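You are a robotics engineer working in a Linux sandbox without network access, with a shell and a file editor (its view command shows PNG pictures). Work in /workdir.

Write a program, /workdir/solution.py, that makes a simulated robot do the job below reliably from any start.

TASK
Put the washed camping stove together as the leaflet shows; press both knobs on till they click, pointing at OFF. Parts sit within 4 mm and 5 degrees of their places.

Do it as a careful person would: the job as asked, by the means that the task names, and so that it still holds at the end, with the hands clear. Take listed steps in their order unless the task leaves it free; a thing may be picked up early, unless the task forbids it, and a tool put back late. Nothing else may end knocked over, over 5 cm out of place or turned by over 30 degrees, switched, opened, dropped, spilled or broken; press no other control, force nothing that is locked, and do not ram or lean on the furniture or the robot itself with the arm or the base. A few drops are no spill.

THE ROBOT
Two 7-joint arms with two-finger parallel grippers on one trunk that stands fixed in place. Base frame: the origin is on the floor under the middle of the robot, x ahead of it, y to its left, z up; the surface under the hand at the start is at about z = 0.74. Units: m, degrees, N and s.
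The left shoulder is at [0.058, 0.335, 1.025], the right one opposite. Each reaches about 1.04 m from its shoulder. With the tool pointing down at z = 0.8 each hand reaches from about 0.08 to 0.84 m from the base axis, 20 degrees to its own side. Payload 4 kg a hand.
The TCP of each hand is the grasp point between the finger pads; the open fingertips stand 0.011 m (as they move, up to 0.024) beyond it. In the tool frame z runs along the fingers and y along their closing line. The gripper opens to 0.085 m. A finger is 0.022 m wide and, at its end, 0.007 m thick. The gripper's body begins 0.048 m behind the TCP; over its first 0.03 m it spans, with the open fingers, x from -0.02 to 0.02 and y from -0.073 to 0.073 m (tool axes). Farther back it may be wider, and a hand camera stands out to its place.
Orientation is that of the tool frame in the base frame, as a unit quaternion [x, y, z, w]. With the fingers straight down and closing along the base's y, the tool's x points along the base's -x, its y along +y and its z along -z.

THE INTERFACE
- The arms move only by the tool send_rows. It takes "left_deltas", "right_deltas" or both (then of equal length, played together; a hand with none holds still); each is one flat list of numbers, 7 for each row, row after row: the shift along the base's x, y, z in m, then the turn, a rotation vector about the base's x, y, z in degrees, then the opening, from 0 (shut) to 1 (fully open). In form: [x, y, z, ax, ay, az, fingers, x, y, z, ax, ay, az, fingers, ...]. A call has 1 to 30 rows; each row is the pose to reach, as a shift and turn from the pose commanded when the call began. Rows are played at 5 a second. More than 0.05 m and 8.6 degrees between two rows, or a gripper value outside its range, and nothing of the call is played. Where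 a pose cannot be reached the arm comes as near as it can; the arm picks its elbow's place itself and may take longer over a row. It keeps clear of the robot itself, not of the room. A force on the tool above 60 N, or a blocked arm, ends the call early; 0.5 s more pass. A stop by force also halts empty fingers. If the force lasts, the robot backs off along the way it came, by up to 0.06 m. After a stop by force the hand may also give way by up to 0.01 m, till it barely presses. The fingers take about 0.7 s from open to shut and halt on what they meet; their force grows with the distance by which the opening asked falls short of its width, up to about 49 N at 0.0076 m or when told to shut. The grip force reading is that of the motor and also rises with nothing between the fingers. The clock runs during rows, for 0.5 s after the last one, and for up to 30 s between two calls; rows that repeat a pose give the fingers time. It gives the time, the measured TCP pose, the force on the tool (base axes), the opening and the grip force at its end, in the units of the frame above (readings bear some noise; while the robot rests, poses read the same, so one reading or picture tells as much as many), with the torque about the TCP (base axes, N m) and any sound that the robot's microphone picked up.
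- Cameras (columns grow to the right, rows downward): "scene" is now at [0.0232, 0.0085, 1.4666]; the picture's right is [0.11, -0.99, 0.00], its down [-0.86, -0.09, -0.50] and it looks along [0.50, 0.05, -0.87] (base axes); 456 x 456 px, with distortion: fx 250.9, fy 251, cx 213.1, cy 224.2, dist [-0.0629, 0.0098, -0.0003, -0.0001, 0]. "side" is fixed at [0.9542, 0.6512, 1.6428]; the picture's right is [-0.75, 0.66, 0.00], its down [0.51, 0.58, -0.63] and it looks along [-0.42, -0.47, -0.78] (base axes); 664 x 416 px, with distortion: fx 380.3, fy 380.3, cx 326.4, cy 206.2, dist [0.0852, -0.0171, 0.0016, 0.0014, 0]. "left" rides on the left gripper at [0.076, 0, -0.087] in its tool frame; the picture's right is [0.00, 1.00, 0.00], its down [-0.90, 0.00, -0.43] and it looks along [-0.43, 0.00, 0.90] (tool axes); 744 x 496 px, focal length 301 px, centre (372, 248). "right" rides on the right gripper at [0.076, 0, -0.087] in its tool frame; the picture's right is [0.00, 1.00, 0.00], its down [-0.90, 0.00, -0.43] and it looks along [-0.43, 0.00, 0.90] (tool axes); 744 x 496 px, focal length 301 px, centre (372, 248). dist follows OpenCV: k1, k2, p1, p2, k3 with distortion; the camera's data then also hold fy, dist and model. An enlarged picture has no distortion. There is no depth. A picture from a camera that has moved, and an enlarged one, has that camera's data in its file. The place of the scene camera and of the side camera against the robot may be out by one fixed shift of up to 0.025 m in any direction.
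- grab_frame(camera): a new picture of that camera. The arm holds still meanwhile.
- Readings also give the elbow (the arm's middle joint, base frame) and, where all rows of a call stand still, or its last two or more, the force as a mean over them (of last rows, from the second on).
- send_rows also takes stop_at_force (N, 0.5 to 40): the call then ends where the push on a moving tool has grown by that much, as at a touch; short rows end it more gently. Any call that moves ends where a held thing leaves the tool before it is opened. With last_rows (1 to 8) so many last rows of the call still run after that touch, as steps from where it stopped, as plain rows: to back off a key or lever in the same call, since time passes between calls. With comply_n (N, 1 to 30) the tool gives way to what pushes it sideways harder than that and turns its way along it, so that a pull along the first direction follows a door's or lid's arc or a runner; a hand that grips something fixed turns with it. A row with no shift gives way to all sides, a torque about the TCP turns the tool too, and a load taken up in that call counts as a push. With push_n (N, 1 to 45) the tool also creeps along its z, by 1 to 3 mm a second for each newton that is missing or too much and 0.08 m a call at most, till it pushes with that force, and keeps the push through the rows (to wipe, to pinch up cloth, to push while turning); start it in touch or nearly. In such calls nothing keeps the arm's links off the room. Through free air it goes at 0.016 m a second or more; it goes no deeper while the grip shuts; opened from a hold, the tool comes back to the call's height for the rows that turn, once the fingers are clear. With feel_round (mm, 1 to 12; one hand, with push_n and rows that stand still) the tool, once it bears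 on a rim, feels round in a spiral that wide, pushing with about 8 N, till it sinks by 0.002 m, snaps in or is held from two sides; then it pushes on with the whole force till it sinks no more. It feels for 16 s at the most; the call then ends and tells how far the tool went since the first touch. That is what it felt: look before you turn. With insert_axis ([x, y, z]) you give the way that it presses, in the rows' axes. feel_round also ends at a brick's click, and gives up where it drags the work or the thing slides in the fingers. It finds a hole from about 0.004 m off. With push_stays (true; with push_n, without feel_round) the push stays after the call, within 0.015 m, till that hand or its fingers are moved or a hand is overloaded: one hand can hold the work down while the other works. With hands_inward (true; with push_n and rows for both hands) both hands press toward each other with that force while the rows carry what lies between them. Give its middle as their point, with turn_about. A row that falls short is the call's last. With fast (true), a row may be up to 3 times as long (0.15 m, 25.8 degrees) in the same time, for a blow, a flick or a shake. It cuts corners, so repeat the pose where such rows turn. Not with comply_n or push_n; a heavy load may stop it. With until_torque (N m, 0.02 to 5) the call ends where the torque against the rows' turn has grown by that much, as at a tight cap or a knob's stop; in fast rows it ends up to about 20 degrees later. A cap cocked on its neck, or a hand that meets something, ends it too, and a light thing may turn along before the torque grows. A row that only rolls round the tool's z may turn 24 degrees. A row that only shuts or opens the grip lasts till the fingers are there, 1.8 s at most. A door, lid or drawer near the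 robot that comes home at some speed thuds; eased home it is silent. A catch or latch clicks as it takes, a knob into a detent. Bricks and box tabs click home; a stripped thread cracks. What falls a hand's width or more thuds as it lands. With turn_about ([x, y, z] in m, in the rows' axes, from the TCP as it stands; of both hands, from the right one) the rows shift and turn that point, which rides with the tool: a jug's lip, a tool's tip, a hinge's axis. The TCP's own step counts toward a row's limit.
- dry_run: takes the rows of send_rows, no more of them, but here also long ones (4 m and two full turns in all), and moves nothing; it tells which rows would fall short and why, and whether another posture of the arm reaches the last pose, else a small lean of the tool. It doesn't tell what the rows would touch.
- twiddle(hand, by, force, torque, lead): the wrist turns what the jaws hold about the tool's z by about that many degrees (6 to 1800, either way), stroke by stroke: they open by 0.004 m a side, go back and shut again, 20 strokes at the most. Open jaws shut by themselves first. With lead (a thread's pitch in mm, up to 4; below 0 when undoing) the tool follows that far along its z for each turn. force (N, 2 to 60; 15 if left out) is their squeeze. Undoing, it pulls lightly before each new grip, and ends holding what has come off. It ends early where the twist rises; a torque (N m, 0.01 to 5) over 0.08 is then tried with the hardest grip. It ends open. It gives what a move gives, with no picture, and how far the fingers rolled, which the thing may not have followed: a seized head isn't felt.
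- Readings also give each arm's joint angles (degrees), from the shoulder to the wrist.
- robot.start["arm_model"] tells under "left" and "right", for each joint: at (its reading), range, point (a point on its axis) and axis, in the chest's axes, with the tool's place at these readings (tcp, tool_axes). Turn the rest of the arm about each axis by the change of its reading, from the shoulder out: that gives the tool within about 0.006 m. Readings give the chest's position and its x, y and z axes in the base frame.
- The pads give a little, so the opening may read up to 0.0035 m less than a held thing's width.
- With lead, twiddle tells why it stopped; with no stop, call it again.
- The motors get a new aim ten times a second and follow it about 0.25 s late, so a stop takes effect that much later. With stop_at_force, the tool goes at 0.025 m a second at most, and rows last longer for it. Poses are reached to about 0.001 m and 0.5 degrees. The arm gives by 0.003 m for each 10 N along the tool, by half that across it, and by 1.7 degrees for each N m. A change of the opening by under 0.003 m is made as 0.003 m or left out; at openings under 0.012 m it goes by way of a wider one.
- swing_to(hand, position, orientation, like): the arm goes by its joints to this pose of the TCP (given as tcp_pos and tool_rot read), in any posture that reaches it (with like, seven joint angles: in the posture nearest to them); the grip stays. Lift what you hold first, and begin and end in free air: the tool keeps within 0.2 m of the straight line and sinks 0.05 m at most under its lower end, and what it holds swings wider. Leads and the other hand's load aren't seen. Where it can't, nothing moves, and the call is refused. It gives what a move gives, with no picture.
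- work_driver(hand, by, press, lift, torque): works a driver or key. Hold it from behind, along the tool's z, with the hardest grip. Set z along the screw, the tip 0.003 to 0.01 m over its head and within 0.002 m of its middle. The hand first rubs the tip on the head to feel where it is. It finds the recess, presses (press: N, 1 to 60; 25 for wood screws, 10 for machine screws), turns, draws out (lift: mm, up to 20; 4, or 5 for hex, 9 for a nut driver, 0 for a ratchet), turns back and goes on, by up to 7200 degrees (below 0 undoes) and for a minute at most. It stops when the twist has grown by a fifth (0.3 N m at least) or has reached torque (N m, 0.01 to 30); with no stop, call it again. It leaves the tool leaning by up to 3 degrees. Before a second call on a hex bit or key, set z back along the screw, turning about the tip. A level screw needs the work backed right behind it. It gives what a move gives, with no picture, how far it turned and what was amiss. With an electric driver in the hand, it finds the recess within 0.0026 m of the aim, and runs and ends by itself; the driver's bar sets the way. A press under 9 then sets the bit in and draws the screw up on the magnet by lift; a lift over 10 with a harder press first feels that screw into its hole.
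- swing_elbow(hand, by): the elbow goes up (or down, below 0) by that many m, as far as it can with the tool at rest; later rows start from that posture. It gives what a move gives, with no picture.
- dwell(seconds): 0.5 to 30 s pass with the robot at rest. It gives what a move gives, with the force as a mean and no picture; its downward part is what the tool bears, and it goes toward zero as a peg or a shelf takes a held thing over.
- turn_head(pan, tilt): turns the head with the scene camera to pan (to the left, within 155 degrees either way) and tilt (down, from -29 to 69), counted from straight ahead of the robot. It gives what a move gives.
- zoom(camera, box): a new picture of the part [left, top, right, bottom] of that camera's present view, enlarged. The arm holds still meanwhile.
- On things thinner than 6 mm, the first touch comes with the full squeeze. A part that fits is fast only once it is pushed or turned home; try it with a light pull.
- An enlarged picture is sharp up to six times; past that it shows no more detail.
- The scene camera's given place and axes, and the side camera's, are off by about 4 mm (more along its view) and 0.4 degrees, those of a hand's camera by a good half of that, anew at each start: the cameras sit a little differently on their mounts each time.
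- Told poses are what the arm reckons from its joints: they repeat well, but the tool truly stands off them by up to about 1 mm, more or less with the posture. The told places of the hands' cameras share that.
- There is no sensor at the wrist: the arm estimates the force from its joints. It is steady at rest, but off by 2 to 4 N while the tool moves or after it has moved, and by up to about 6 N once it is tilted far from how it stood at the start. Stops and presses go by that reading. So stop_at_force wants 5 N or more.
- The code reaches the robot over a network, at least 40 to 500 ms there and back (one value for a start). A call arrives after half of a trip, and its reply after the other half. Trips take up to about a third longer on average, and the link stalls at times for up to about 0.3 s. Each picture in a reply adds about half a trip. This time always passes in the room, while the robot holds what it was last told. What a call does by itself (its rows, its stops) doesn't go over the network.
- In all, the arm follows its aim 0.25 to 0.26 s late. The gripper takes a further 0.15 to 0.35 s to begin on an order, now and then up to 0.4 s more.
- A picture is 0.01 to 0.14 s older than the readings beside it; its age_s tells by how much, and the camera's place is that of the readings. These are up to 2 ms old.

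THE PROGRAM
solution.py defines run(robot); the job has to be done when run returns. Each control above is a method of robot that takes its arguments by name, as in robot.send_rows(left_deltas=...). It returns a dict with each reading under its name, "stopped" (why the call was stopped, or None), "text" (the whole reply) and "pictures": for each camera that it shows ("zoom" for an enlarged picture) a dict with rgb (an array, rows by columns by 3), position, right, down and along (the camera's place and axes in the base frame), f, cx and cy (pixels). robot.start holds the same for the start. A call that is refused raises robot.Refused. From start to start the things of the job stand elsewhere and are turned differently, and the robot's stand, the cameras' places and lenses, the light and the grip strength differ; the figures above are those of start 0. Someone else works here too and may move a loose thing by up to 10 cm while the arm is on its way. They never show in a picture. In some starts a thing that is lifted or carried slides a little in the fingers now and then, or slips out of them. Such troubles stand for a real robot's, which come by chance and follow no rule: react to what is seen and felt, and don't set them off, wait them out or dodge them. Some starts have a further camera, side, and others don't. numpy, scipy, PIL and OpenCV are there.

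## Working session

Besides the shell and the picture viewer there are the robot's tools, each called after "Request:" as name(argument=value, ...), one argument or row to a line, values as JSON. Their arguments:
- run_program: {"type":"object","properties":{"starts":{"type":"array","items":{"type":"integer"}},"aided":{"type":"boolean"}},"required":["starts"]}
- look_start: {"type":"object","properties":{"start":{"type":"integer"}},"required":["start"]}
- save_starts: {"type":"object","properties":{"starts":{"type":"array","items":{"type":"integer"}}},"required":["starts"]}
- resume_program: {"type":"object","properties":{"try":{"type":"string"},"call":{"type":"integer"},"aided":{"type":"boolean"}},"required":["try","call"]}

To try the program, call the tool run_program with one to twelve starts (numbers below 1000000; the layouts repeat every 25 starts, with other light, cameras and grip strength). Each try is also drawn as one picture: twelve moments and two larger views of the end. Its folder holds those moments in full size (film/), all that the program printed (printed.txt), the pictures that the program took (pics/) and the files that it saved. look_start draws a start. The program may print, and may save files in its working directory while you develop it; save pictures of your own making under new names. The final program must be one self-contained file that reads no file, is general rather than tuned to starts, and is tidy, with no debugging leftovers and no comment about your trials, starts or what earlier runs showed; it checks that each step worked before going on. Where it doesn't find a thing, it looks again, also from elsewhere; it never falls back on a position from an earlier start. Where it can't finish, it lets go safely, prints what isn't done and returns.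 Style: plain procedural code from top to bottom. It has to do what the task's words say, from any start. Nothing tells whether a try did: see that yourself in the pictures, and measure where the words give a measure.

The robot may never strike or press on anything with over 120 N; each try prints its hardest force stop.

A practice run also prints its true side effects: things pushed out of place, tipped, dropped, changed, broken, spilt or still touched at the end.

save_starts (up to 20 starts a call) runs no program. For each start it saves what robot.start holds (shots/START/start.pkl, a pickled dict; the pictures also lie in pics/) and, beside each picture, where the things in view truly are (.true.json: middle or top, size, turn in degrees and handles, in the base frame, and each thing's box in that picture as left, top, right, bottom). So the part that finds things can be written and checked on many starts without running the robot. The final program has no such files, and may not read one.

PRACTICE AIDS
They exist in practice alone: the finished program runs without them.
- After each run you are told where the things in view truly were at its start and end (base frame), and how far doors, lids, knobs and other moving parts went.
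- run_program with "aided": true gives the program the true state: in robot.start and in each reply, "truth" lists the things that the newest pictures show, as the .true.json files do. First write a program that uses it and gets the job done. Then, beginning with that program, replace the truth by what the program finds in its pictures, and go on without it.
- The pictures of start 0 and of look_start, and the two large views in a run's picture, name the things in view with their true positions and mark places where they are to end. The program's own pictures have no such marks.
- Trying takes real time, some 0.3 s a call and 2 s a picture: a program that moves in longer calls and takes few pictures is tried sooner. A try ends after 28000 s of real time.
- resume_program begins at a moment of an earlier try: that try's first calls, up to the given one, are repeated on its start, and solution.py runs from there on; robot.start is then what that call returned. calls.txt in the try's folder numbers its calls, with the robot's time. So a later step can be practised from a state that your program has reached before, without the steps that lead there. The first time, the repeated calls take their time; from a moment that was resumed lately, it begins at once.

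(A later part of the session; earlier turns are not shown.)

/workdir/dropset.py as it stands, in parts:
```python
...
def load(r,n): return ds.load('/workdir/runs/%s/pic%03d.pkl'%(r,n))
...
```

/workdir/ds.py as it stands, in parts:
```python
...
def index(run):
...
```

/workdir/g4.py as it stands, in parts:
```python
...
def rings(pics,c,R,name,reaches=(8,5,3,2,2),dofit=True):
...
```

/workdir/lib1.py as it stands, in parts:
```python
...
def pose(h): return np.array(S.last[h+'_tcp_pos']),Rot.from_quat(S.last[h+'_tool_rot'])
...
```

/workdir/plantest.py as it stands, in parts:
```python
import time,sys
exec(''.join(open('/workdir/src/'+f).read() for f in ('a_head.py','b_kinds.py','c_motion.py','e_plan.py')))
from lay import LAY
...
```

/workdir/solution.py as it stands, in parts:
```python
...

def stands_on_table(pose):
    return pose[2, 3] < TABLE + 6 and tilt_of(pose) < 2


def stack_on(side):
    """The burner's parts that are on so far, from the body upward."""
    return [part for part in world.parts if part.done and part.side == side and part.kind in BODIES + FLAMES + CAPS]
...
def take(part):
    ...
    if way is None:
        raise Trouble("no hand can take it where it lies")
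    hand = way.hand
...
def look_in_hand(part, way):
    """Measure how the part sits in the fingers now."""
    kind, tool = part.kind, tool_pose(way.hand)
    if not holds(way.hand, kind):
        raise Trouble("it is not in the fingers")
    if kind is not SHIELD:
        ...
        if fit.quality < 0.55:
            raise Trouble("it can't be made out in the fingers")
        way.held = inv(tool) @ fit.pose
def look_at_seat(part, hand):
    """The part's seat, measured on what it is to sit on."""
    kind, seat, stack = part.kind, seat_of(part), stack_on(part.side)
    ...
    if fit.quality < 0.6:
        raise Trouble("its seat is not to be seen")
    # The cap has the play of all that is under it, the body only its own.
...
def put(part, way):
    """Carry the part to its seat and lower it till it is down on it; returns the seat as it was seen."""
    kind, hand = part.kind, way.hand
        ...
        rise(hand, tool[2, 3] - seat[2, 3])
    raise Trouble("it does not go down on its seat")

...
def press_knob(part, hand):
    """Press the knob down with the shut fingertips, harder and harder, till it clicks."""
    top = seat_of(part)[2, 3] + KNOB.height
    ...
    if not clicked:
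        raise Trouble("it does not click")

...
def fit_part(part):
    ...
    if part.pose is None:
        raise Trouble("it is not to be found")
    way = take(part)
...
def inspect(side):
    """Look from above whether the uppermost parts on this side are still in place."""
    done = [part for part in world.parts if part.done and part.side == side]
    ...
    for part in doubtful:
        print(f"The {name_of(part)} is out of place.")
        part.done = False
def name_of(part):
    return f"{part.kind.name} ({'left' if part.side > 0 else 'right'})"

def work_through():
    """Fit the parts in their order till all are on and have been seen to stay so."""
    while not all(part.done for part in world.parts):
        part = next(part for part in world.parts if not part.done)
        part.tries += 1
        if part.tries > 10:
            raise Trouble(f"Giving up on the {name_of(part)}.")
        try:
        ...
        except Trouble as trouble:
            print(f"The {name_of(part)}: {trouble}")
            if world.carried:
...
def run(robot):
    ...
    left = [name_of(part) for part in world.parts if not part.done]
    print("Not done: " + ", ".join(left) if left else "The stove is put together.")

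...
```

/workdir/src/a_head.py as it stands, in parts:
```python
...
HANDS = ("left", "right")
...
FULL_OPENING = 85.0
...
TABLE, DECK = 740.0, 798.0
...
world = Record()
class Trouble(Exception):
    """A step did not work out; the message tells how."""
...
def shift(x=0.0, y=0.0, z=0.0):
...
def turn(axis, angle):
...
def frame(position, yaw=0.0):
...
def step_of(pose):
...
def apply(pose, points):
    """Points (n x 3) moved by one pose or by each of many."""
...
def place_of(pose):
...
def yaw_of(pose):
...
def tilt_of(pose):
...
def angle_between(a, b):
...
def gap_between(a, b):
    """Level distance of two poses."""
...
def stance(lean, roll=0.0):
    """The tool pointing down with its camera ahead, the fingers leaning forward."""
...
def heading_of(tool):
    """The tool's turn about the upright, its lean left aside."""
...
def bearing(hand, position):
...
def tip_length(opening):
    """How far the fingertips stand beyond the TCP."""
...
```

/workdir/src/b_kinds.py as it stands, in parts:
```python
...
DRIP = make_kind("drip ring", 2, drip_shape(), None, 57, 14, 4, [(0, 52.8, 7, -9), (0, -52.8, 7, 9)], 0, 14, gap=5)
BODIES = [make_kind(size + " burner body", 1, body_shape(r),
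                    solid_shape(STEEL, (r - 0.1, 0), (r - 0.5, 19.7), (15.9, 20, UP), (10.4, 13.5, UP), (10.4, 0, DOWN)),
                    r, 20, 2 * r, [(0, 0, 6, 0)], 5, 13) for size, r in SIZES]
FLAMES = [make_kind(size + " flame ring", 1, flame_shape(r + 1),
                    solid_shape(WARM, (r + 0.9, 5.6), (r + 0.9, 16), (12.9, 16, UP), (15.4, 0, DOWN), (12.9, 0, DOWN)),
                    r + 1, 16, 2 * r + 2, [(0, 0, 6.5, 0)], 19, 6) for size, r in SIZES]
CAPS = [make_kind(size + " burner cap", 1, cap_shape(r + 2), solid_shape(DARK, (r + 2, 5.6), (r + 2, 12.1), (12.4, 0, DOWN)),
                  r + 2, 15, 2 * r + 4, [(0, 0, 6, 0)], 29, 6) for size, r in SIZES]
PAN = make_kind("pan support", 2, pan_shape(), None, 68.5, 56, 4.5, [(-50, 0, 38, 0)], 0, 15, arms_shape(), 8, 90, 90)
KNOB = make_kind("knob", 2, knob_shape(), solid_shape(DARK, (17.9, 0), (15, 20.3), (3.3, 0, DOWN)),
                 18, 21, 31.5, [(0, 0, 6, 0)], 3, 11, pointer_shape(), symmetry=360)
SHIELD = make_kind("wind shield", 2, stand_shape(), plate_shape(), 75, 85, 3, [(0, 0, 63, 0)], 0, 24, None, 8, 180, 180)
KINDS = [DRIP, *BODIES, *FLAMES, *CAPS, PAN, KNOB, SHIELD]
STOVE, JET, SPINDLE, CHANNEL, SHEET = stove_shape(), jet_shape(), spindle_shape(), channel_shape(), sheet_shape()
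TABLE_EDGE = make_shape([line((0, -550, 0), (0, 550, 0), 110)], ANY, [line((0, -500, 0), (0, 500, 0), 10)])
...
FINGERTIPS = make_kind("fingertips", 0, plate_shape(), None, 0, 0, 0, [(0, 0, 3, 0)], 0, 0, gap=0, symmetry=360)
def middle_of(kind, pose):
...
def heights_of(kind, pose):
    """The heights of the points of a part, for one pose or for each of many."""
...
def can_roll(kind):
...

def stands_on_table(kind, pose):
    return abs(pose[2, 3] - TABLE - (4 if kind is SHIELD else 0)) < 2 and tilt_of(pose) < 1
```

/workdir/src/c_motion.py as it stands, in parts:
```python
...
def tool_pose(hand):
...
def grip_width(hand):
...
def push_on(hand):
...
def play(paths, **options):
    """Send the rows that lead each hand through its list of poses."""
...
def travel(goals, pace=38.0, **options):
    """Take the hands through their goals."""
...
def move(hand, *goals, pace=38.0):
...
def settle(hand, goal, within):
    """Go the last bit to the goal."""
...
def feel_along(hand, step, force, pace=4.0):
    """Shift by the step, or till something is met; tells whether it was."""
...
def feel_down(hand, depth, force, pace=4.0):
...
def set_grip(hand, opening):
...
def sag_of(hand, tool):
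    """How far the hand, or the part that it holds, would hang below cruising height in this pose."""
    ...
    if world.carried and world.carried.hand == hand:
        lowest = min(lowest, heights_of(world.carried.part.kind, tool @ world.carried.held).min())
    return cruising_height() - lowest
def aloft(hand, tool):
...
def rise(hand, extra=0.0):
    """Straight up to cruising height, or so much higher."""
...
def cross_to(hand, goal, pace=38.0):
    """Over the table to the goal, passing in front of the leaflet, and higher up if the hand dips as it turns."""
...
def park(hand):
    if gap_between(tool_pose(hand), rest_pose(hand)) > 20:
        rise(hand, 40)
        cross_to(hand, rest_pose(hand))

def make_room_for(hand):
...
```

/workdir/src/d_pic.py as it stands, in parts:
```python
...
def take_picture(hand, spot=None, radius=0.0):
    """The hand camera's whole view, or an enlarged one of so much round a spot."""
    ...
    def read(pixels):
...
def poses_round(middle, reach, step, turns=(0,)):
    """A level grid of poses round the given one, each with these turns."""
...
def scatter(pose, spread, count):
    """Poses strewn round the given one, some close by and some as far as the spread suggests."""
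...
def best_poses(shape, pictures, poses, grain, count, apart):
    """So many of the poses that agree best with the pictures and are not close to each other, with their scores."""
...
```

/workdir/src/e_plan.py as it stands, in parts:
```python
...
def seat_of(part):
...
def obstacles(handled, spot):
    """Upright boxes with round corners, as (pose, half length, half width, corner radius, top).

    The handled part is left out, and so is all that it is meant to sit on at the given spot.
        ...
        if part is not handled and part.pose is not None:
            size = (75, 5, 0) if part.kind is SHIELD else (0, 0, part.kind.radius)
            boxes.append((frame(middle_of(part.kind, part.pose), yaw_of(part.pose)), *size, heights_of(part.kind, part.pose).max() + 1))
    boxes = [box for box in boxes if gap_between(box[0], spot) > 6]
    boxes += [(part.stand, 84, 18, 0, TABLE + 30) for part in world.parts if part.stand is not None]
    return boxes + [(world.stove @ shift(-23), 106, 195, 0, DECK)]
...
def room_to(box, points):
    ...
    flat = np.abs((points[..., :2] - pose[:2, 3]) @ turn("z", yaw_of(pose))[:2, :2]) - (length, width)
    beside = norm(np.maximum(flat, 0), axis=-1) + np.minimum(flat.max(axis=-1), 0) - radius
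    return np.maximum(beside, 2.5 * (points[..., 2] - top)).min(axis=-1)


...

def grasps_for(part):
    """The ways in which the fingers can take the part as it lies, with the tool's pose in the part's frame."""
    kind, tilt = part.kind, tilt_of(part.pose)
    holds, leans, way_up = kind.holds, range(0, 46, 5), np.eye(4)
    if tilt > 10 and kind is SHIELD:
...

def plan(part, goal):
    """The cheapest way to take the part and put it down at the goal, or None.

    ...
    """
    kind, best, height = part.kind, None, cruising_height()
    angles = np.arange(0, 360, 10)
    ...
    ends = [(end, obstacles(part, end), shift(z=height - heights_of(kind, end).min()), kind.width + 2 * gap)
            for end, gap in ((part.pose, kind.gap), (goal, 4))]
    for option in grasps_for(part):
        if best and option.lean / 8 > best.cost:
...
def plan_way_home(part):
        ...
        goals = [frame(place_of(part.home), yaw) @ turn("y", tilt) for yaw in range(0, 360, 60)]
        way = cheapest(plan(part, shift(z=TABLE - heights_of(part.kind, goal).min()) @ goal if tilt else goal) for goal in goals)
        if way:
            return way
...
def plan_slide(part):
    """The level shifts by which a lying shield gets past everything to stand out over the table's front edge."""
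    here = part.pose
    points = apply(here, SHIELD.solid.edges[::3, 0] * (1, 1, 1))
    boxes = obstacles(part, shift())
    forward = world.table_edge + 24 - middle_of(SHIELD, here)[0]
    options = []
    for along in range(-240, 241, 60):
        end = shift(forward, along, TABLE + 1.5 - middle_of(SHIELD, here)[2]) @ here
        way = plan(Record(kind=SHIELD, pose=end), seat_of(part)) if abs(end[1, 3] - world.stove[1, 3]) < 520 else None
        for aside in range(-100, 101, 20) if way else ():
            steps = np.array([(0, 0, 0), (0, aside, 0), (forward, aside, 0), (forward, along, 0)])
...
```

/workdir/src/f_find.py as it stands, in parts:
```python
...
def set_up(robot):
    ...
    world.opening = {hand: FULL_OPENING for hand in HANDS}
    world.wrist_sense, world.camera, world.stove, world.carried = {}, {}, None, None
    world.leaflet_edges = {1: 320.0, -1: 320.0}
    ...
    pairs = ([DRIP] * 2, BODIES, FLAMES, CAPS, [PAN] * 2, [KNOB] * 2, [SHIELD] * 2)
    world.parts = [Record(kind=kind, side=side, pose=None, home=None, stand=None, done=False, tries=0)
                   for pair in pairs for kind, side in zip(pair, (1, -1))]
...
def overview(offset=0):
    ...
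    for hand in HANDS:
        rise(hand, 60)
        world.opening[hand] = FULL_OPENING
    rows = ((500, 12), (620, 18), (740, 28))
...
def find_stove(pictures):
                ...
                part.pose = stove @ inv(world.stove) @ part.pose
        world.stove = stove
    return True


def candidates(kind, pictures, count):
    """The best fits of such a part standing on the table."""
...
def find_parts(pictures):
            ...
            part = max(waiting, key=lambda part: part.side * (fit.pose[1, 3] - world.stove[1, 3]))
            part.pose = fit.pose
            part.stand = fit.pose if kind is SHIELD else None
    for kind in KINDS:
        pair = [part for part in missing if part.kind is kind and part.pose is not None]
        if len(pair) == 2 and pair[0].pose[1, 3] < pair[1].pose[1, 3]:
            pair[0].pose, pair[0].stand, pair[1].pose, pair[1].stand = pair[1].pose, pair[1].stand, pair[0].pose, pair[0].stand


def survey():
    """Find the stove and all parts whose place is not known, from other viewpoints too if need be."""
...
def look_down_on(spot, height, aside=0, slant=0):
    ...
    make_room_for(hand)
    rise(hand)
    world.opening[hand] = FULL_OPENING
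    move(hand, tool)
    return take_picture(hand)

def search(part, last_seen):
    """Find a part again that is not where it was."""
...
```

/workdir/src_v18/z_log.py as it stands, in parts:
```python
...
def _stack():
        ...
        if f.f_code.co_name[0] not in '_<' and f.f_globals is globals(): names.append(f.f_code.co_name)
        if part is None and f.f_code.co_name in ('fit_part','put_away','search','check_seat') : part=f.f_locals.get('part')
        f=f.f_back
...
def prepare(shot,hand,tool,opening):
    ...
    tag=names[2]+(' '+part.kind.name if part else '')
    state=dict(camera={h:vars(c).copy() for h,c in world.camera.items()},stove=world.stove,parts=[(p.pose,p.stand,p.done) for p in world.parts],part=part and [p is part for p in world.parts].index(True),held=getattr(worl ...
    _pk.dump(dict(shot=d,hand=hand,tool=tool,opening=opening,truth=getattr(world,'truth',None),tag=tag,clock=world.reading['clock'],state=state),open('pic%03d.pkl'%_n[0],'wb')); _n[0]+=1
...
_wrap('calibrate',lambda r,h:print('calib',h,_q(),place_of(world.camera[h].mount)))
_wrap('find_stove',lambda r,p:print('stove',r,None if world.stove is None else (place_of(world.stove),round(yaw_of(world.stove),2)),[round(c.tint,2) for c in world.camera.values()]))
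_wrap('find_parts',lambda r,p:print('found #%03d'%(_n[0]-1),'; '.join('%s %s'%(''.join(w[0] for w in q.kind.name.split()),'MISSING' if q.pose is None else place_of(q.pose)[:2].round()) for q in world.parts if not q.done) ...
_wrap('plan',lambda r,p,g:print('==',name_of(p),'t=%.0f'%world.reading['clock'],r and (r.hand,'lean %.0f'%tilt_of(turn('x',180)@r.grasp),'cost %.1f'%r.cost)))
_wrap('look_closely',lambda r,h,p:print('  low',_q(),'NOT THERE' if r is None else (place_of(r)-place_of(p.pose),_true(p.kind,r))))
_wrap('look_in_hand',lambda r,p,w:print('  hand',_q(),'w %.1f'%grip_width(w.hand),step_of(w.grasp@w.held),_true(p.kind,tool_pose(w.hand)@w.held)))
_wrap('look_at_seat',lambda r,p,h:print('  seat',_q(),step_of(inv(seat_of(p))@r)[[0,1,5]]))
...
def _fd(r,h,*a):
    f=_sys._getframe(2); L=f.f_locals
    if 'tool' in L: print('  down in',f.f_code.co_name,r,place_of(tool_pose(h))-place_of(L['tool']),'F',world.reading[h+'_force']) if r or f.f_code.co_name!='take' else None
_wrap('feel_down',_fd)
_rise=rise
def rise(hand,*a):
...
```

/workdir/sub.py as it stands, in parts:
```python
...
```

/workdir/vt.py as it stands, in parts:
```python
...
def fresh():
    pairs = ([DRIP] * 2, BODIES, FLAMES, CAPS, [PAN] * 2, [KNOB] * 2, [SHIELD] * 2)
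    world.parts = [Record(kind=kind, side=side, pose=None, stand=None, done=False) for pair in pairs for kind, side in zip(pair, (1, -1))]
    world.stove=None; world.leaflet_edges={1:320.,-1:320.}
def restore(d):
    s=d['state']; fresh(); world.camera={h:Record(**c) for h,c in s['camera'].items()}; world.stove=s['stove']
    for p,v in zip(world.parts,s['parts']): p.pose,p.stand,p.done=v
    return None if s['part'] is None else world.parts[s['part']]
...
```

```bash
cd /workdir && python3 - <<'E'
from sub import sub
sub('e_plan.py',
('''    """Upright boxes with round corners, as (pose, half length, half width, corner radius, top).
''','''    """Upright boxes with round corners, as (pose, half length, half width, corner radius, top); with the radius below
    zero, thin rings.
'''),
('''else (0, 0, part.kind.radius)
''','''else (0, 0, -55) if part.kind is DRIP else (0, 0, part.kind.radius)
'''),
('''    beside = norm(np.maximum(flat, 0), axis=-1) + np.minimum(flat.max(axis=-1), 0) - radius
''','''    beside = norm(np.maximum(flat, 0), axis=-1) + np.minimum(flat.max(axis=-1), 0)
    beside = beside - radius if radius >= 0 else np.abs(beside + radius) - 2
'''),
('''def grasps_for(part):
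    """The ways in which the fingers can take the part as it lies, with the tool's pose in the part's frame."""
    kind, tilt = part.kind, tilt_of(part.pose)
''','''def grasps_for(kind, tilt):
    """The ways in which the fingers can take a part that is tilted so much, with the tool's pose in its frame."""
'''),
('''def plan(part, goal):
    """The cheapest way to take the part and put it down at the goal, or None.''','''def plan(part, start, goal, kind=None):
    """The cheapest way to take the part at the start and put it down at the goal, or None.'''),
('''kind, best, height = part.kind, None''','''kind, best, height = kind or part.kind, None'''),
('''((part.pose, kind.gap), (goal, 4))]
    for option in grasps_for(part):''','''((start, kind.gap), (goal, min(kind.gap, 4)))]
    for option in grasps_for(kind, tilt_of(start)):'''),
('''        way = cheapest(plan(part, shift(z=TABLE - heights_of(part.kind, goal).min()) @ goal if tilt else goal) for goal in goals)
''','''        way = cheapest(plan(part, part.pose, shift(z=TABLE - heights_of(part.kind, goal).min()) @ goal) for goal in goals)
'''),
('''    here = part.pose
    points = apply(here, SHIELD.solid.edges[::3, 0] * (1, 1, 1))
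    boxes = obstacles(part, shift())
    forward = world.table_edge + 24 - middle_of(SHIELD, here)[0]
    options = []
    for along in range(-240, 241, 60):
        end = shift(forward, along, TABLE + 1.5 - middle_of(SHIELD, here)[2]) @ here
        way = plan(Record(kind=SHIELD, pose=end), seat_of(part)) if abs(end[1, 3] - world.stove[1, 3]) < 520 else None
''','''    middle, points = middle_of(SHIELD, part.pose), apply(part.pose, SHIELD.solid.edges[::3, 0])
    flat = frame(middle, yaw_of(part.pose)) @ turn("x", np.copysign(90, part.pose[2, 1])) @ shift(z=-SHIELD.height / 2)
    forward, boxes, options = world.table_edge + 24 - middle[0], obstacles(part, shift()), []
    for along in range(-240, 241, 60):
        end = shift(forward, along, TABLE + 1.5 - middle[2]) @ flat
        way = plan(part, end, seat_of(part)) if abs(end[1, 3] - world.stove[1, 3]) < 520 else None
'''))
sub('f_find.py',
('''world.stove, world.carried = {}, {}, None, None''','''world.stove, world.table_edge, world.carried = {}, {}, None, None, None'''),
('''pose=None, home=None, stand=None, done=False, tries=0)''','''pose=None, last_seen=None, home=None, stand=None, done=False, tries=0)'''),
('''        rise(hand, 60)
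''','''        rise(hand, 40)
'''),
('''        world.stove = stove
    return True
''','''        world.stove = stove
    lines = poses_round(stove @ shift(-300, 0, TABLE - DECK), (130, 0), 1)
    world.table_edge = best_poses(TABLE_EDGE, pictures, lines, 1.5, 1, 1)[0].pose[0, 3]
    return True
'''),
('''            part.pose = fit.pose
            part.stand = fit.pose if kind is SHIELD else None
    for kind in KINDS:
        pair = [part for part in missing if part.kind is kind and part.pose is not None]
        if len(pair) == 2 and pair[0].pose[1, 3] < pair[1].pose[1, 3]:
            pair[0].pose, pair[0].stand, pair[1].pose, pair[1].stand = pair[1].pose, pair[1].stand, pair[0].pose, pair[0].stand
''','''            part.pose = fit.pose
    for kind in KINDS:
        pair = [part for part in missing if part.kind is kind and part.pose is not None]
        if len(pair) == 2 and pair[0].pose[1, 3] < pair[1].pose[1, 3]:
            pair[0].pose, pair[1].pose = pair[1].pose, pair[0].pose
    for part in missing:
        if part.pose is not None and (part.home is None or part.kind is SHIELD):
            part.home = part.pose
'''),
('''    rise(hand)
    world.opening[hand] = FULL_OPENING
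    move(hand, tool)''','''    rise(hand, 10)
    world.opening[hand] = FULL_OPENING
    move(hand, tool)'''))
sub('e_plan.py',('''[(part.stand, 84, 18, 0, TABLE + 30) for part in world.parts if part.stand is not None]''','''[(part.home, 84, 18, 0, TABLE + 30) for part in world.parts if part.kind is SHIELD and part.home is not None]'''))
sub('f_find.py',(''' home=None, stand=None,''',''' home=None,'''))
s=open('src/f_find.py').read()
a=s.index('def search(')
s=s[:a]+'''def landings(kind, spot, reach, count=200000):
    """Poses in which a part may have come to rest round the spot: on a face, on its side, or leaning."""
    pick = np.random.default_rng(0)
    usual = (90,) if kind is SHIELD else (0, 90, 180) if can_roll(kind) else (0,)
    tilt = pick.choice(usual, count) + pick.normal(size=count) * pick.choice((0, 0, 18) if can_roll(kind) else (0, 15, 45), count)
    spin = pick.normal(size=count) * pick.choice((0, 0, 12) if kind is SHIELD else (180,), count)
    poses = np.tile(np.eye(4), (count, 1, 1))
    poses[:, :3, :3] = Rotation.from_euler("ZXZ", np.c_[pick.uniform(0, 360, count), tilt, spin], degrees=True).as_matrix()
    poses[:, :2, 3] = spot[:2] + reach * pick.normal(size=(count, 2))
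    ground = np.where(on_stove(poses, -5), DECK + pick.uniform(0, 22, count), TABLE + pick.choice((0, 0, 0, 6), count))
    poses = poses @ shift(z=-kind.height / 2)
    poses[:, 2, 3] += ground - heights_of(kind, poses).min(axis=1)
    return poses


def find_tumbled(kind, pictures, spot, reach):
    """The pose, in any attitude, at which all the pictures show such a part where no other one is; or None."""
    poses, middle = landings(kind, spot, reach), shift(z=kind.height / 2)
    taken = np.array([middle_of(part.kind, part.pose) for part in world.parts if part.pose is not None]).reshape(-1, 1, 3)
    for narrowing, count in ((1, 60), (0.75, 30), (0.55, 12), (0.4, 6), (0.4, 1)):
        grain = narrowing * (2 + kind.radius / 14)
        poses = poses[(norm(middle_of(kind, poses) - taken, axis=2) > 7).all(axis=0)]
        fits = best_poses(kind.solid, pictures, poses, grain, count, grain)
        spread = np.repeat((0.7 * grain, 0.8 * np.degrees(grain / kind.radius)), 3)
        poses = np.concatenate([scatter(fit.pose @ middle, spread, 9000 // count) for fit in fits]) @ inv(middle)
    return fits[0].pose if fits[0].score > 0.55 else None


def confirm(kind, hand, pose):
    """The pose as an enlarged picture shows it, or None if the part is not there."""
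    if pose is None:
        return None
    picture = take_picture(hand, middle_of(kind, pose), kind.radius + 20)
    if kind is SHIELD and stands_on_table(kind, pose):
        return pose if pin_loosely(kind, picture, pose, (2, 1, 1, 2, 1)).quality > 0.55 else None
    fit = pin_tumbled(kind, picture, pose)
    if fit.quality < 0.6:
        return None
    if kind is not SHIELD and tilt_of(fit.pose) < 12 and abs(fit.pose[2, 3] - TABLE) < 7:
        level = pin_down(kind, picture, frame((*place_of(fit.pose)[:2], TABLE), yaw_of(fit.pose)), 4, 1.2)
        return level.pose if level.quality > 0.68 else fit.pose
    return fit.pose


def search(part):
    """Find a part again that is not where it was: near there however it lies, or else standing anywhere."""
    spot = np.r_[place_of(part.last_seen)[:2], TABLE]
    pictures = [look_down_on(spot, 320, aside, slant) for aside, slant in ((-120, 0), (0, 25), (120, 0))]
    find_parts(pictures)
    part.pose = confirm(part.kind, pictures[-1].hand, part.pose)
    for reach in (55, 140):
        if part.pose is None:
            part.pose = confirm(part.kind, pictures[-1].hand, find_tumbled(part.kind, pictures, spot, reach))
    if part.pose is None:
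        survey()


def lose(part, last_seen):
    part.pose, part.last_seen, part.done = None, last_seen, False


'''
open('src/f_find.py','w').write(s)
E
cat > src/g_job.py <<'E'
# ---------------------------------------------------------------- the steps of the job

def stack_on(side):
    """The burner's parts that are on so far, from the body upward."""
    return [part for part in world.parts if part.done and part.side == side and part.kind in BODIES + FLAMES + CAPS]


def holds(hand, kind):
    return max(kind.width - 3.5, 1) < grip_width(hand) < kind.width + 5


def look_closely(hand, part):
    """The pose of the part before the fingers."""
    kind, standing = part.kind, stands_on_table(part.kind, part.pose)
    if kind is SHIELD and not standing:
        return part.pose
    picture = take_picture(hand, middle_of(kind, part.pose), kind.radius + 25)
    fit = pin_down(kind, picture, part.pose, 12, 1.2) if standing else pin_tumbled(kind, picture, part.pose)
    if fit.quality < (0.68 if standing else 0.55):
        lose(part, part.pose)
        raise Trouble("it is not where it was")
    if standing:
        part.home = fit.pose
    return fit.pose


def take(part, choose_way):
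    """Pick the part up, choosing the way anew if it turns out to lie differently; returns that way."""
    for _ in range(3):
        way = choose_way()
        if way is None:
            lose(part, part.pose)
            raise Trouble("no hand can take it where it lies")
        kind, hand, expected = part.kind, way.hand, part.pose
        tool = expected @ way.grasp
        back = shift(z=kind.height - way.hold[2] + 15) if tilt_of(expected) < 10 else shift(*-45 * tool[:3, 2])
        make_room_for(hand)
        rise(hand, 10)
        world.opening[hand] = kind.width + 2 * kind.gap
        cross_to(hand, shift(z=max(sag_of(hand, back @ tool), 0)) @ back @ tool)
        move(hand, back @ tool, pace=25)
        part.pose = look_closely(hand, part)
        if gap_between(part.pose, expected) < 6 and angle_between(part.pose, expected) < 12:
            break
    else:
        raise Trouble("it does not stay in place")
    tool = part.pose @ way.grasp
    settle(hand, back @ tool, 0.8)
    feel_along(hand, place_of(tool) - place_of(tool_pose(hand)), 10, 5)
    if norm(place_of(tool) - place_of(tool_pose(hand))) < (3 if stands_on_table(kind, part.pose) else 5):
        set_grip(hand, 0)
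        if holds(hand, kind):
            way.held = inv(tool_pose(hand)) @ part.pose
            way.held[1, 3] = inv(way.grasp)[1, 3]
            world.carried = way
            return way
        set_grip(hand, kind.width + 2 * kind.gap)
    move(hand, back @ tool, pace=25)
    lose(part, part.pose)
    raise Trouble("the fingers missed it")


def look_in_hand(way):
    """Measure how the part sits in the fingers now."""
    kind, tool = way.part.kind, tool_pose(way.hand)
    if not holds(way.hand, kind):
        raise Trouble("it is not in the fingers")
    if kind is not SHIELD:
        picture = take_picture(way.hand, middle_of(kind, tool @ way.held), kind.radius + 18)
        tilt = 1.2 if can_roll(kind) else 2.5
        fit = pin_loosely(kind, picture, tool @ way.held, (2, 2, 3, tilt, tilt), in_hand=True)
        if fit.quality < 0.55:
            raise Trouble("it can't be made out in the fingers")
        way.held = inv(tool) @ fit.pose


def look_at_seat(part, hand):
    """The part's seat, measured on what it is to sit on."""
    kind, seat, stack = part.kind, seat_of(part), stack_on(part.side)
    if kind is KNOB or kind is SHIELD or not stack:
        shape, height = SPINDLE if kind is KNOB else CHANNEL if kind is SHIELD else JET, 0
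    else:
        shape, height = stack[-1].kind.shape, stack[-1].kind.seat
    base = seat @ shift(z=height - kind.seat)
    picture = take_picture(hand, place_of(base @ shift(z=10)), np.abs(shape.edges[:, 0, :2]).max() + 18)
    fit = locate(shape, picture, poses_round(base, 5.6, 0.7), 0.8, (2, 2, 0.4, 0, 0, 0.3 if kind is SHIELD else 0), base)
    if fit.quality < 0.6:
        raise Trouble("its seat is not to be seen")
    # The cap has the play of all that is under it, the body only its own.
    middle = (place_of(fit.pose) + place_of(stack[0].pose)) / 2 if kind is PAN else place_of(fit.pose)
    return frame((*middle[:2], seat[2, 3]), yaw_of(fit.pose))


def put_on_seat(way):
    """Carry the part to its seat and lower it till it is down on it; returns the seat as it was seen."""
    part, kind, hand = way.part, way.part.kind, way.hand
    aside = (-40 - 2 * min(way.lean, 45), 25 * part.side) if kind is SHIELD else (-60, 0)
    aside = np.subtract(aside, (way.hold[0], 0.85 * way.hold[1]))
    for nudge in ((0, 0), (0, 0), (1, 0), (-1, 0), (0, 1), (0, -1)):
        rise(hand)
        tool = aloft(hand, seat_of(part) @ way.spin @ inv(way.held))
        cross_to(hand, shift(*turn("z", heading_of(tool))[:2, :2] @ aside) @ tool, pace=30)
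        look_in_hand(way)
        seat = look_at_seat(part, hand)
        tool = seat @ shift(*np.multiply(nudge, (3 if kind is SHIELD else 1, 1))) @ way.spin @ inv(way.held)
        ready = shift(z=kind.entry + 7) @ tool
        move(hand, aloft(hand, tool), ready, pace=25)
        settle(hand, ready, 0.35)
        feel_down(hand, kind.entry + 14, 8)
        if tool_pose(hand)[2, 3] - tool[2, 3] < (10 if kind is SHIELD else 2.2):
            return seat
    raise Trouble("it does not go down on its seat")


def put_on_table(way, pose):
    """Set the held part down gently in this pose, away from its seat."""
    hand, kind, tool = way.hand, way.part.kind, pose @ inv(way.held)
    rise(hand)
    cross_to(hand, aloft(hand, tool), pace=30)
    move(hand, shift(z=kind.entry + 10) @ tool, pace=25)
    feel_down(hand, kind.entry + 18, 8)
    way.part.pose = pose
    let_go(hand, kind)
    lose(way.part, pose)


def let_go(hand, kind):
    set_grip(hand, max(13, kind.width + 8))
    world.carried = None
    rise(hand, 12)


def check_seat(part, hand, seat):
    """Look whether the part sits as it should, and note where it is."""
    kind = part.kind
    picture = take_picture(hand, middle_of(kind, seat), kind.radius + 25)
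    fit = pin_loosely(kind, picture, seat, (3, 1, 2, 3, 1) if kind is SHIELD else (2, 2, 1.5, 1.5, 1.5))
    off = step_of(inv(seat) @ fit.pose)
    seated = (fit.quality > 0.55 and norm(off[:3]) < (5 if kind is SHIELD else 3.5) and abs(off[5]) < 3.5
              and tilt_of(fit.pose) < (7 if kind is SHIELD else 3.5))
    part.pose = fit.pose if seated else seat
    return seated


def press_knob(part, hand):
    """Press the knob down with the shut fingertips, harder and harder, till it clicks."""
    top = seat_of(part)[2, 3] + KNOB.height
    tool = frame((*place_of(part.pose)[:2], top + tip_length(0)), bearing(hand, place_of(part.pose))) @ stance(0)
    world.opening[hand] = 0
    move(hand, aloft(hand, tool), shift(z=8) @ tool, pace=25)
    settle(hand, shift(z=8) @ tool, 0.5)
    rest = push_on(hand)
    clicked = False
    if feel_down(hand, 14, 6, 2):
        while not clicked and push_on(hand) - rest < 50 and tool_pose(hand)[2, 3] > tool[2, 3] - 5:
            stopped = play({hand: [shift(z=-1.5) @ tool_pose(hand)] * 2})
            clicked = bool(world.reading.get("heard"))
            if stopped:
                break
    rise(hand, 8)
    if not clicked:
        raise Trouble("it does not click")


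def slide_to_edge(part):
    """Press on a shield that lies on the table and draw it till its end stands out over the front edge."""
    slide, start = plan_slide(part), frame(middle_of(SHIELD, part.pose) - (0, 0, 1.5))
    way = slide and plan(part, start, shift(*slide.steps[-1]) @ start, FINGERTIPS)
    lose(part, start)
    if way is None:
        raise Trouble("no hand can take it where it lies")
    hand, tool = way.hand, start @ way.grasp
    make_room_for(hand)
    rise(hand, 10)
    world.opening[hand] = 0
    cross_to(hand, aloft(hand, tool))
    move(hand, shift(z=12) @ tool, pace=25)
    feel_down(hand, 24, 8)
    pressing = tool_pose(hand)
    travel({hand: [shift(*step) @ pressing for step in slide.steps]}, 12, push_n=12)
    rise(hand)
    part.last_seen = shift(*slide.steps[-1]) @ start


def fit_part(part):
    way = take(part, lambda: plan(part, part.pose, seat_of(part)))
    hand, seat = way.hand, put_on_seat(way)
    part.pose = seat
    let_go(hand, part.kind)
    if part.kind is SHIELD:
        move(hand, shift(y=-70 * part.side, z=30) @ tool_pose(hand))
    part.done = check_seat(part, hand, seat)
    if part.done and part.kind is KNOB:
        part.done = False
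        press_knob(part, hand)
        part.done = check_seat(part, hand, seat @ shift(z=-1))
    if not part.done:
        lose(part, seat)
        raise Trouble("it does not sit right")


def attend_to(part):
    """Do the next thing that this part needs."""
    if part.pose is None:
        search(part) if part.last_seen is not None else survey()
        if part.pose is None:
            raise Trouble("it is not to be found")
    elif stands_on_table(part.kind, part.pose):
        fit_part(part)
    elif part.kind is not SHIELD:
        way = take(part, lambda: plan_way_home(part))
        put_on_table(way, way.goal @ way.spin)
    elif on_stove(part.pose) or plan(part, part.pose, seat_of(part)):
        fit_part(part)
    else:
        slide_to_edge(part)


def free_hand():
    """Put what a hand still holds back on the table, or note where it has fallen."""
    way = world.carried
    try:
        if holds(way.hand, way.part.kind):
            put_on_table(way, way.goal @ way.spin if not on_stove(way.goal) else way.part.home)
    except Trouble as trouble:
        print(f"The {name_of(way.part)}: {trouble}")
    if world.carried:
        if holds(way.hand, way.part.kind):
            feel_down(way.hand, tool_pose(way.hand)[2, 3] - TABLE, 8, 10)
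            set_grip(way.hand, way.part.kind.width + 12)
        world.carried = None
        lose(way.part, tool_pose(way.hand) @ way.held)
        world.robot.dwell(seconds=1)


def inspect(side):
    """Look from above whether the uppermost parts on this side are still in place."""
    done = [part for part in world.parts if part.done and part.side == side]
    burner = [part for part in done if part.kind not in (KNOB, SHIELD)]
    doubtful = [part for part in done if part.kind in (PAN, KNOB, SHIELD)] + [part for part in burner if part.kind is not PAN][-1:]
    for aside in (0, 70 * side):
        if doubtful:
            hand = look_down_on(place_of(world.stove @ shift(-30, 90 * side)), 270, aside).hand
            doubtful = [part for part in doubtful if not check_seat(part, hand, part.pose)]
    for part in doubtful:
        print(f"The {name_of(part)} is out of place.")
        lose(part, part.pose)
        if part.kind not in (KNOB, SHIELD):
            burner[-1].done = False
    return not doubtful


def name_of(part):
    return f"{part.kind.name} ({'left' if part.side > 0 else 'right'})"


def work_through():
    """Fit the parts in their order till all are on and have been seen to stay so.

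    Parts that have gone astray come first, and after any trouble near the stove what is on it is looked over.
    """
    unsure = set()
    while True:
        waiting = [part for part in world.parts if not part.done]
        astray = [part for part in waiting if part.pose is not None and not stands_on_table(part.kind, part.pose)]
        astray += [part for part in waiting if part.pose is None and part.last_seen is not None and not astray]
        if unsure and not astray:
            side = unsure.pop()
            if not inspect(side):
                unsure.add(side)
            continue
        if not waiting:
            return
        part = astray[-1] if astray else waiting[0]
        try:
            attend_to(part)
            if all(part.done for part in world.parts):
                unsure = {1, -1}
        except Trouble as trouble:
            print(f"The {name_of(part)}: {trouble}")
            if any(on_stove(tool_pose(hand), 60) for hand in HANDS):
                unsure.add(part.side)
            if world.carried:
                free_hand()
            part.tries += 1
            if part.tries > 10:
                raise Trouble(f"Giving up on the {name_of(part)}.") from trouble


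def run(robot):
    set_up(robot)
    try:
        survey()
        work_through()
    except Trouble as trouble:
        print(trouble)
    for hand in HANDS:
        try:
            park(hand)
        except Trouble as trouble:
            print(f"The {hand} hand could not be parked: {trouble}")
    left = [name_of(part) for part in world.parts if not part.done]
    print("Not done: " + ", ".join(left) if left else "The stove is put together.")
E
```

```text
(no output)
```

```bash
cd /workdir && python3 - <<'E'
from sub import sub
sub('b_kinds.py',('''def stands_on_table(kind, pose):
    return abs(pose[2, 3] - TABLE - (4 if kind is SHIELD else 0)) < 2 and tilt_of(pose) < 1''','''def stands_on_table(pose):
    return pose[2, 3] < TABLE + 7 and tilt_of(pose) < 1'''))
for f in ('f_find.py','g_job.py'):
    s=open('src/'+f).read().replace('stands_on_table(kind, ','stands_on_table(').replace('stands_on_table(part.kind, ','stands_on_table('); open('src/'+f,'w').write(s)
sub('g_job.py',
('''    kind, standing = part.kind, stands_on_table(part.pose)
    if kind is SHIELD and not standing:
        return part.pose
    picture = take_picture(hand, middle_of(kind, part.pose), kind.radius + 25)
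    fit = pin_down(kind, picture, part.pose, 12, 1.2) if standing else pin_tumbled(kind, picture, part.pose)
    if fit.quality < (0.68 if standing else 0.55):
        lose(part, part.pose)
        raise Trouble("it is not where it was")
    if standing:
        part.home = fit.pose
    return fit.pose
''','''    kind, pose = part.kind, part.pose
    if stands_on_table(pose) and (part.last_seen is None or not can_roll(kind)):
        fit = pin_down(kind, take_picture(hand, middle_of(kind, pose), kind.radius + 25), pose, 12, 1.2)
        pose = fit.pose if fit.quality > 0.68 else None
    elif kind is not SHIELD:
        pose = confirm(kind, hand, pose)
    if pose is None:
        lose(part, part.pose)
        raise Trouble("it is not where it was")
    if stands_on_table(pose):
        part.home = pose
    return pose
'''),
('''    way.part.pose = pose
    let_go''','''    let_go'''),
('''    if part.pose is None:
        search(part) if part.last_seen is not None else survey()
        if part.pose is None:
            raise Trouble("it is not to be found")
    elif''','''    if part.pose is None:
        search(part)
    elif'''),
('''    elif on_stove(part.pose) or plan(part, part.pose, seat_of(part)):
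        fit_part(part)
    else:
        slide_to_edge(part)
''','''    elif abs(part.pose[2, 1]) > 0.75 and not on_stove(part.pose) and not plan(part, part.pose, seat_of(part)):
        slide_to_edge(part)
    else:
        fit_part(part)
'''),
('''    for aside in (0, 70 * side):
        if doubtful:
            hand = look_down_on(place_of(world.stove @ shift(-30, 90 * side)), 270, aside).hand
            doubtful = [part for part in doubtful if not check_seat(part, hand, part.pose)]
''','''    for aside in (0, 70 * side):
        picture = look_down_on(place_of(world.stove @ shift(-30, 90 * side)), 270, aside)
        doubtful = [part for part in doubtful if not check_seat(part, picture.hand, part.pose)]
        if not doubtful:
            break
'''),
('''        part = astray[-1] if astray else waiting[0]
        try:''','''        part = astray[-1] if astray else waiting[0]
        part.tries += 1
        if part.tries > 24:
            raise Trouble(f"Giving up on the {name_of(part)}.")
        try:'''),
('''            part.tries += 1
            if part.tries > 10:
                raise Trouble(f"Giving up on the {name_of(part)}.") from trouble
''',''))
sub('f_find.py',
('''    spot = np.r_[place_of(part.last_seen)[:2], TABLE]
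    pictures = [look_down_on(spot, 320, aside, slant) for aside, slant in ((-120, 0), (0, 25), (120, 0))]
    find_parts(pictures)
    part.pose = confirm(part.kind, pictures[-1].hand, part.pose)
    for reach in (55, 140):
        if part.pose is None:
            part.pose = confirm(part.kind, pictures[-1].hand, find_tumbled(part.kind, pictures, spot, reach))
    if part.pose is None:
        survey()
''','''    if part.last_seen is not None:
        spot = np.r_[place_of(part.last_seen)[:2], TABLE]
        pictures = [look_down_on(spot, 320, aside, slant) for aside, slant in ((-120, 0), (0, 25), (120, 0))]
        find_parts(pictures)
        part.pose = confirm(part.kind, pictures[-1].hand, part.pose)
        for reach in (55, 140):
            if part.pose is None:
                part.pose = confirm(part.kind, pictures[-1].hand, find_tumbled(part.kind, pictures, spot, reach))
    if part.pose is None:
        part.tries += 8
        survey()
'''))
s=open('src/z_log.py').read()
s=s.replace("(p.pose,p.stand,p.done)","(p.pose,p.home,p.done)").replace("world.carried.way.held","world.carried.held").replace("stove=world.stove,","stove=world.stove,edge=world.table_edge,")
s=s.replace("('fit_part','put_away','search','check_seat')","('attend_to','fit_part','search','check_seat')")
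s=s.replace("""_wrap('plan',lambda r,p,g:print('==',name_of(p),'t=%.0f'%world.reading['clock'],r and (r.hand,'lean %.0f'%tilt_of(turn('x',180)@r.grasp),'cost %.1f'%r.cost)))""",
"""def _ws(r): return r and (r.hand,'lean %.0f'%r.lean,'cost %.1f'%r.cost)
_take=take
def take(part,choose):
    def _c():
        r=choose(); print('==',name_of(part),'t=%.0f'%world.reading['clock'],_ws(r),'' if stands_on_table(part.pose) else 'TILT %.0f goal %s'%(tilt_of(part.pose),r and round(tilt_of(r.goal)))); return r
    return _take(part,_c)
_wrap('plan_slide',lambda r,p:print('== slide',r and (round(r.cost,1),r.steps[2:,:2].round().tolist())))
_wrap('find_tumbled',lambda r,k,*a:print('  tumbled',k.name,None if r is None else _true(k,r)))
_wrap('confirm',lambda r,k,h,p:p is None or print('  confirm',_q(),None if r is None else (stands_on_table(r),_true(k,r))))""")
s=s.replace("lambda r,p,w:print('  hand',_q(),'w %.1f'%grip_width(w.hand),step_of(w.grasp@w.held),_true(p.kind,","lambda r,w:print('  hand',_q(),'w %.1f'%grip_width(w.hand),step_of(w.grasp@w.held),_true(w.part.kind,")
s=s.replace("""    f=_sys._getframe(2); L=f.f_locals
""","""    f=_sys._getframe(2)
    while f.f_code.co_name=='feel_down': f=f.f_back
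    L=f.f_locals
""").replace("_wrap('feel_down',_fd)","_wrap('feel_along',_fd)")
s=s.replace("round(yaw_of(world.stove),2)),","round(yaw_of(world.stove),2),round(world.table_edge-world.stove[0,3],1)),")
open('src/z_log.py','w').write(s)
s=open('vt.py').read().replace("pose=None, stand=None,","pose=None, home=None, last_seen=None, tries=0,").replace("p.pose,p.stand,p.done=v","p.pose,p.home,p.done=v").replace("world.stove=s['stove']","world.stove=s['stove']; world.carried=None; world.table_edge=s.get('edge') or (world.stove is not None and world.stove[0,3]-283)")
open('vt.py','w').write(s)
E
cat > dev/resume.py <<'E'


_set_up=set_up
def set_up(robot):
    _set_up(robot)
    d=_pk.load(open('/workdir/runs/%s/pic%03d.pkl'%_STATE,'rb')); s=d['state']
    world.camera={h:Record(**c) for h,c in s['camera'].items()}; world.stove=s['stove']; world.table_edge=s.get('edge') or world.stove[0,3]-283
    for p,v in zip(world.parts,s['parts']): p.pose,p.home,p.done=v
    for p in world.parts:
        if p.home is None: p.home=p.pose
    p=world.parts[s['part']]
    if p.pose is None: lose(p,shift(*_SEEN))
    for h in HANDS: world.opening[h]=grip_width(h)
    _sv[0]=True
_sv=[False]; _survey=survey
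def survey():
    if _sv[0]: _sv[0]=False; return
    _survey()
E
grep -n "602\.\|60[3-9]\." runs/018_start114/calls.txt | head -5 | cut -c1-200
./build.sh && (cat dev/resume.py; echo "_STATE=('018_start114',83); _SEEN=(663,-378,900)") >> solution.py; python3 -m py_compile solution.py; python3 -m pyflakes solution.py 2>&1 | head
```

```text
368:368 602.6 s send_rows
369:369 604.3 s dwell
370:370 605.7 s send_rows
371:371 605.9 s grab_frame
372:372 608.7 s send_rows
python3.13: No module named pyflakes
```

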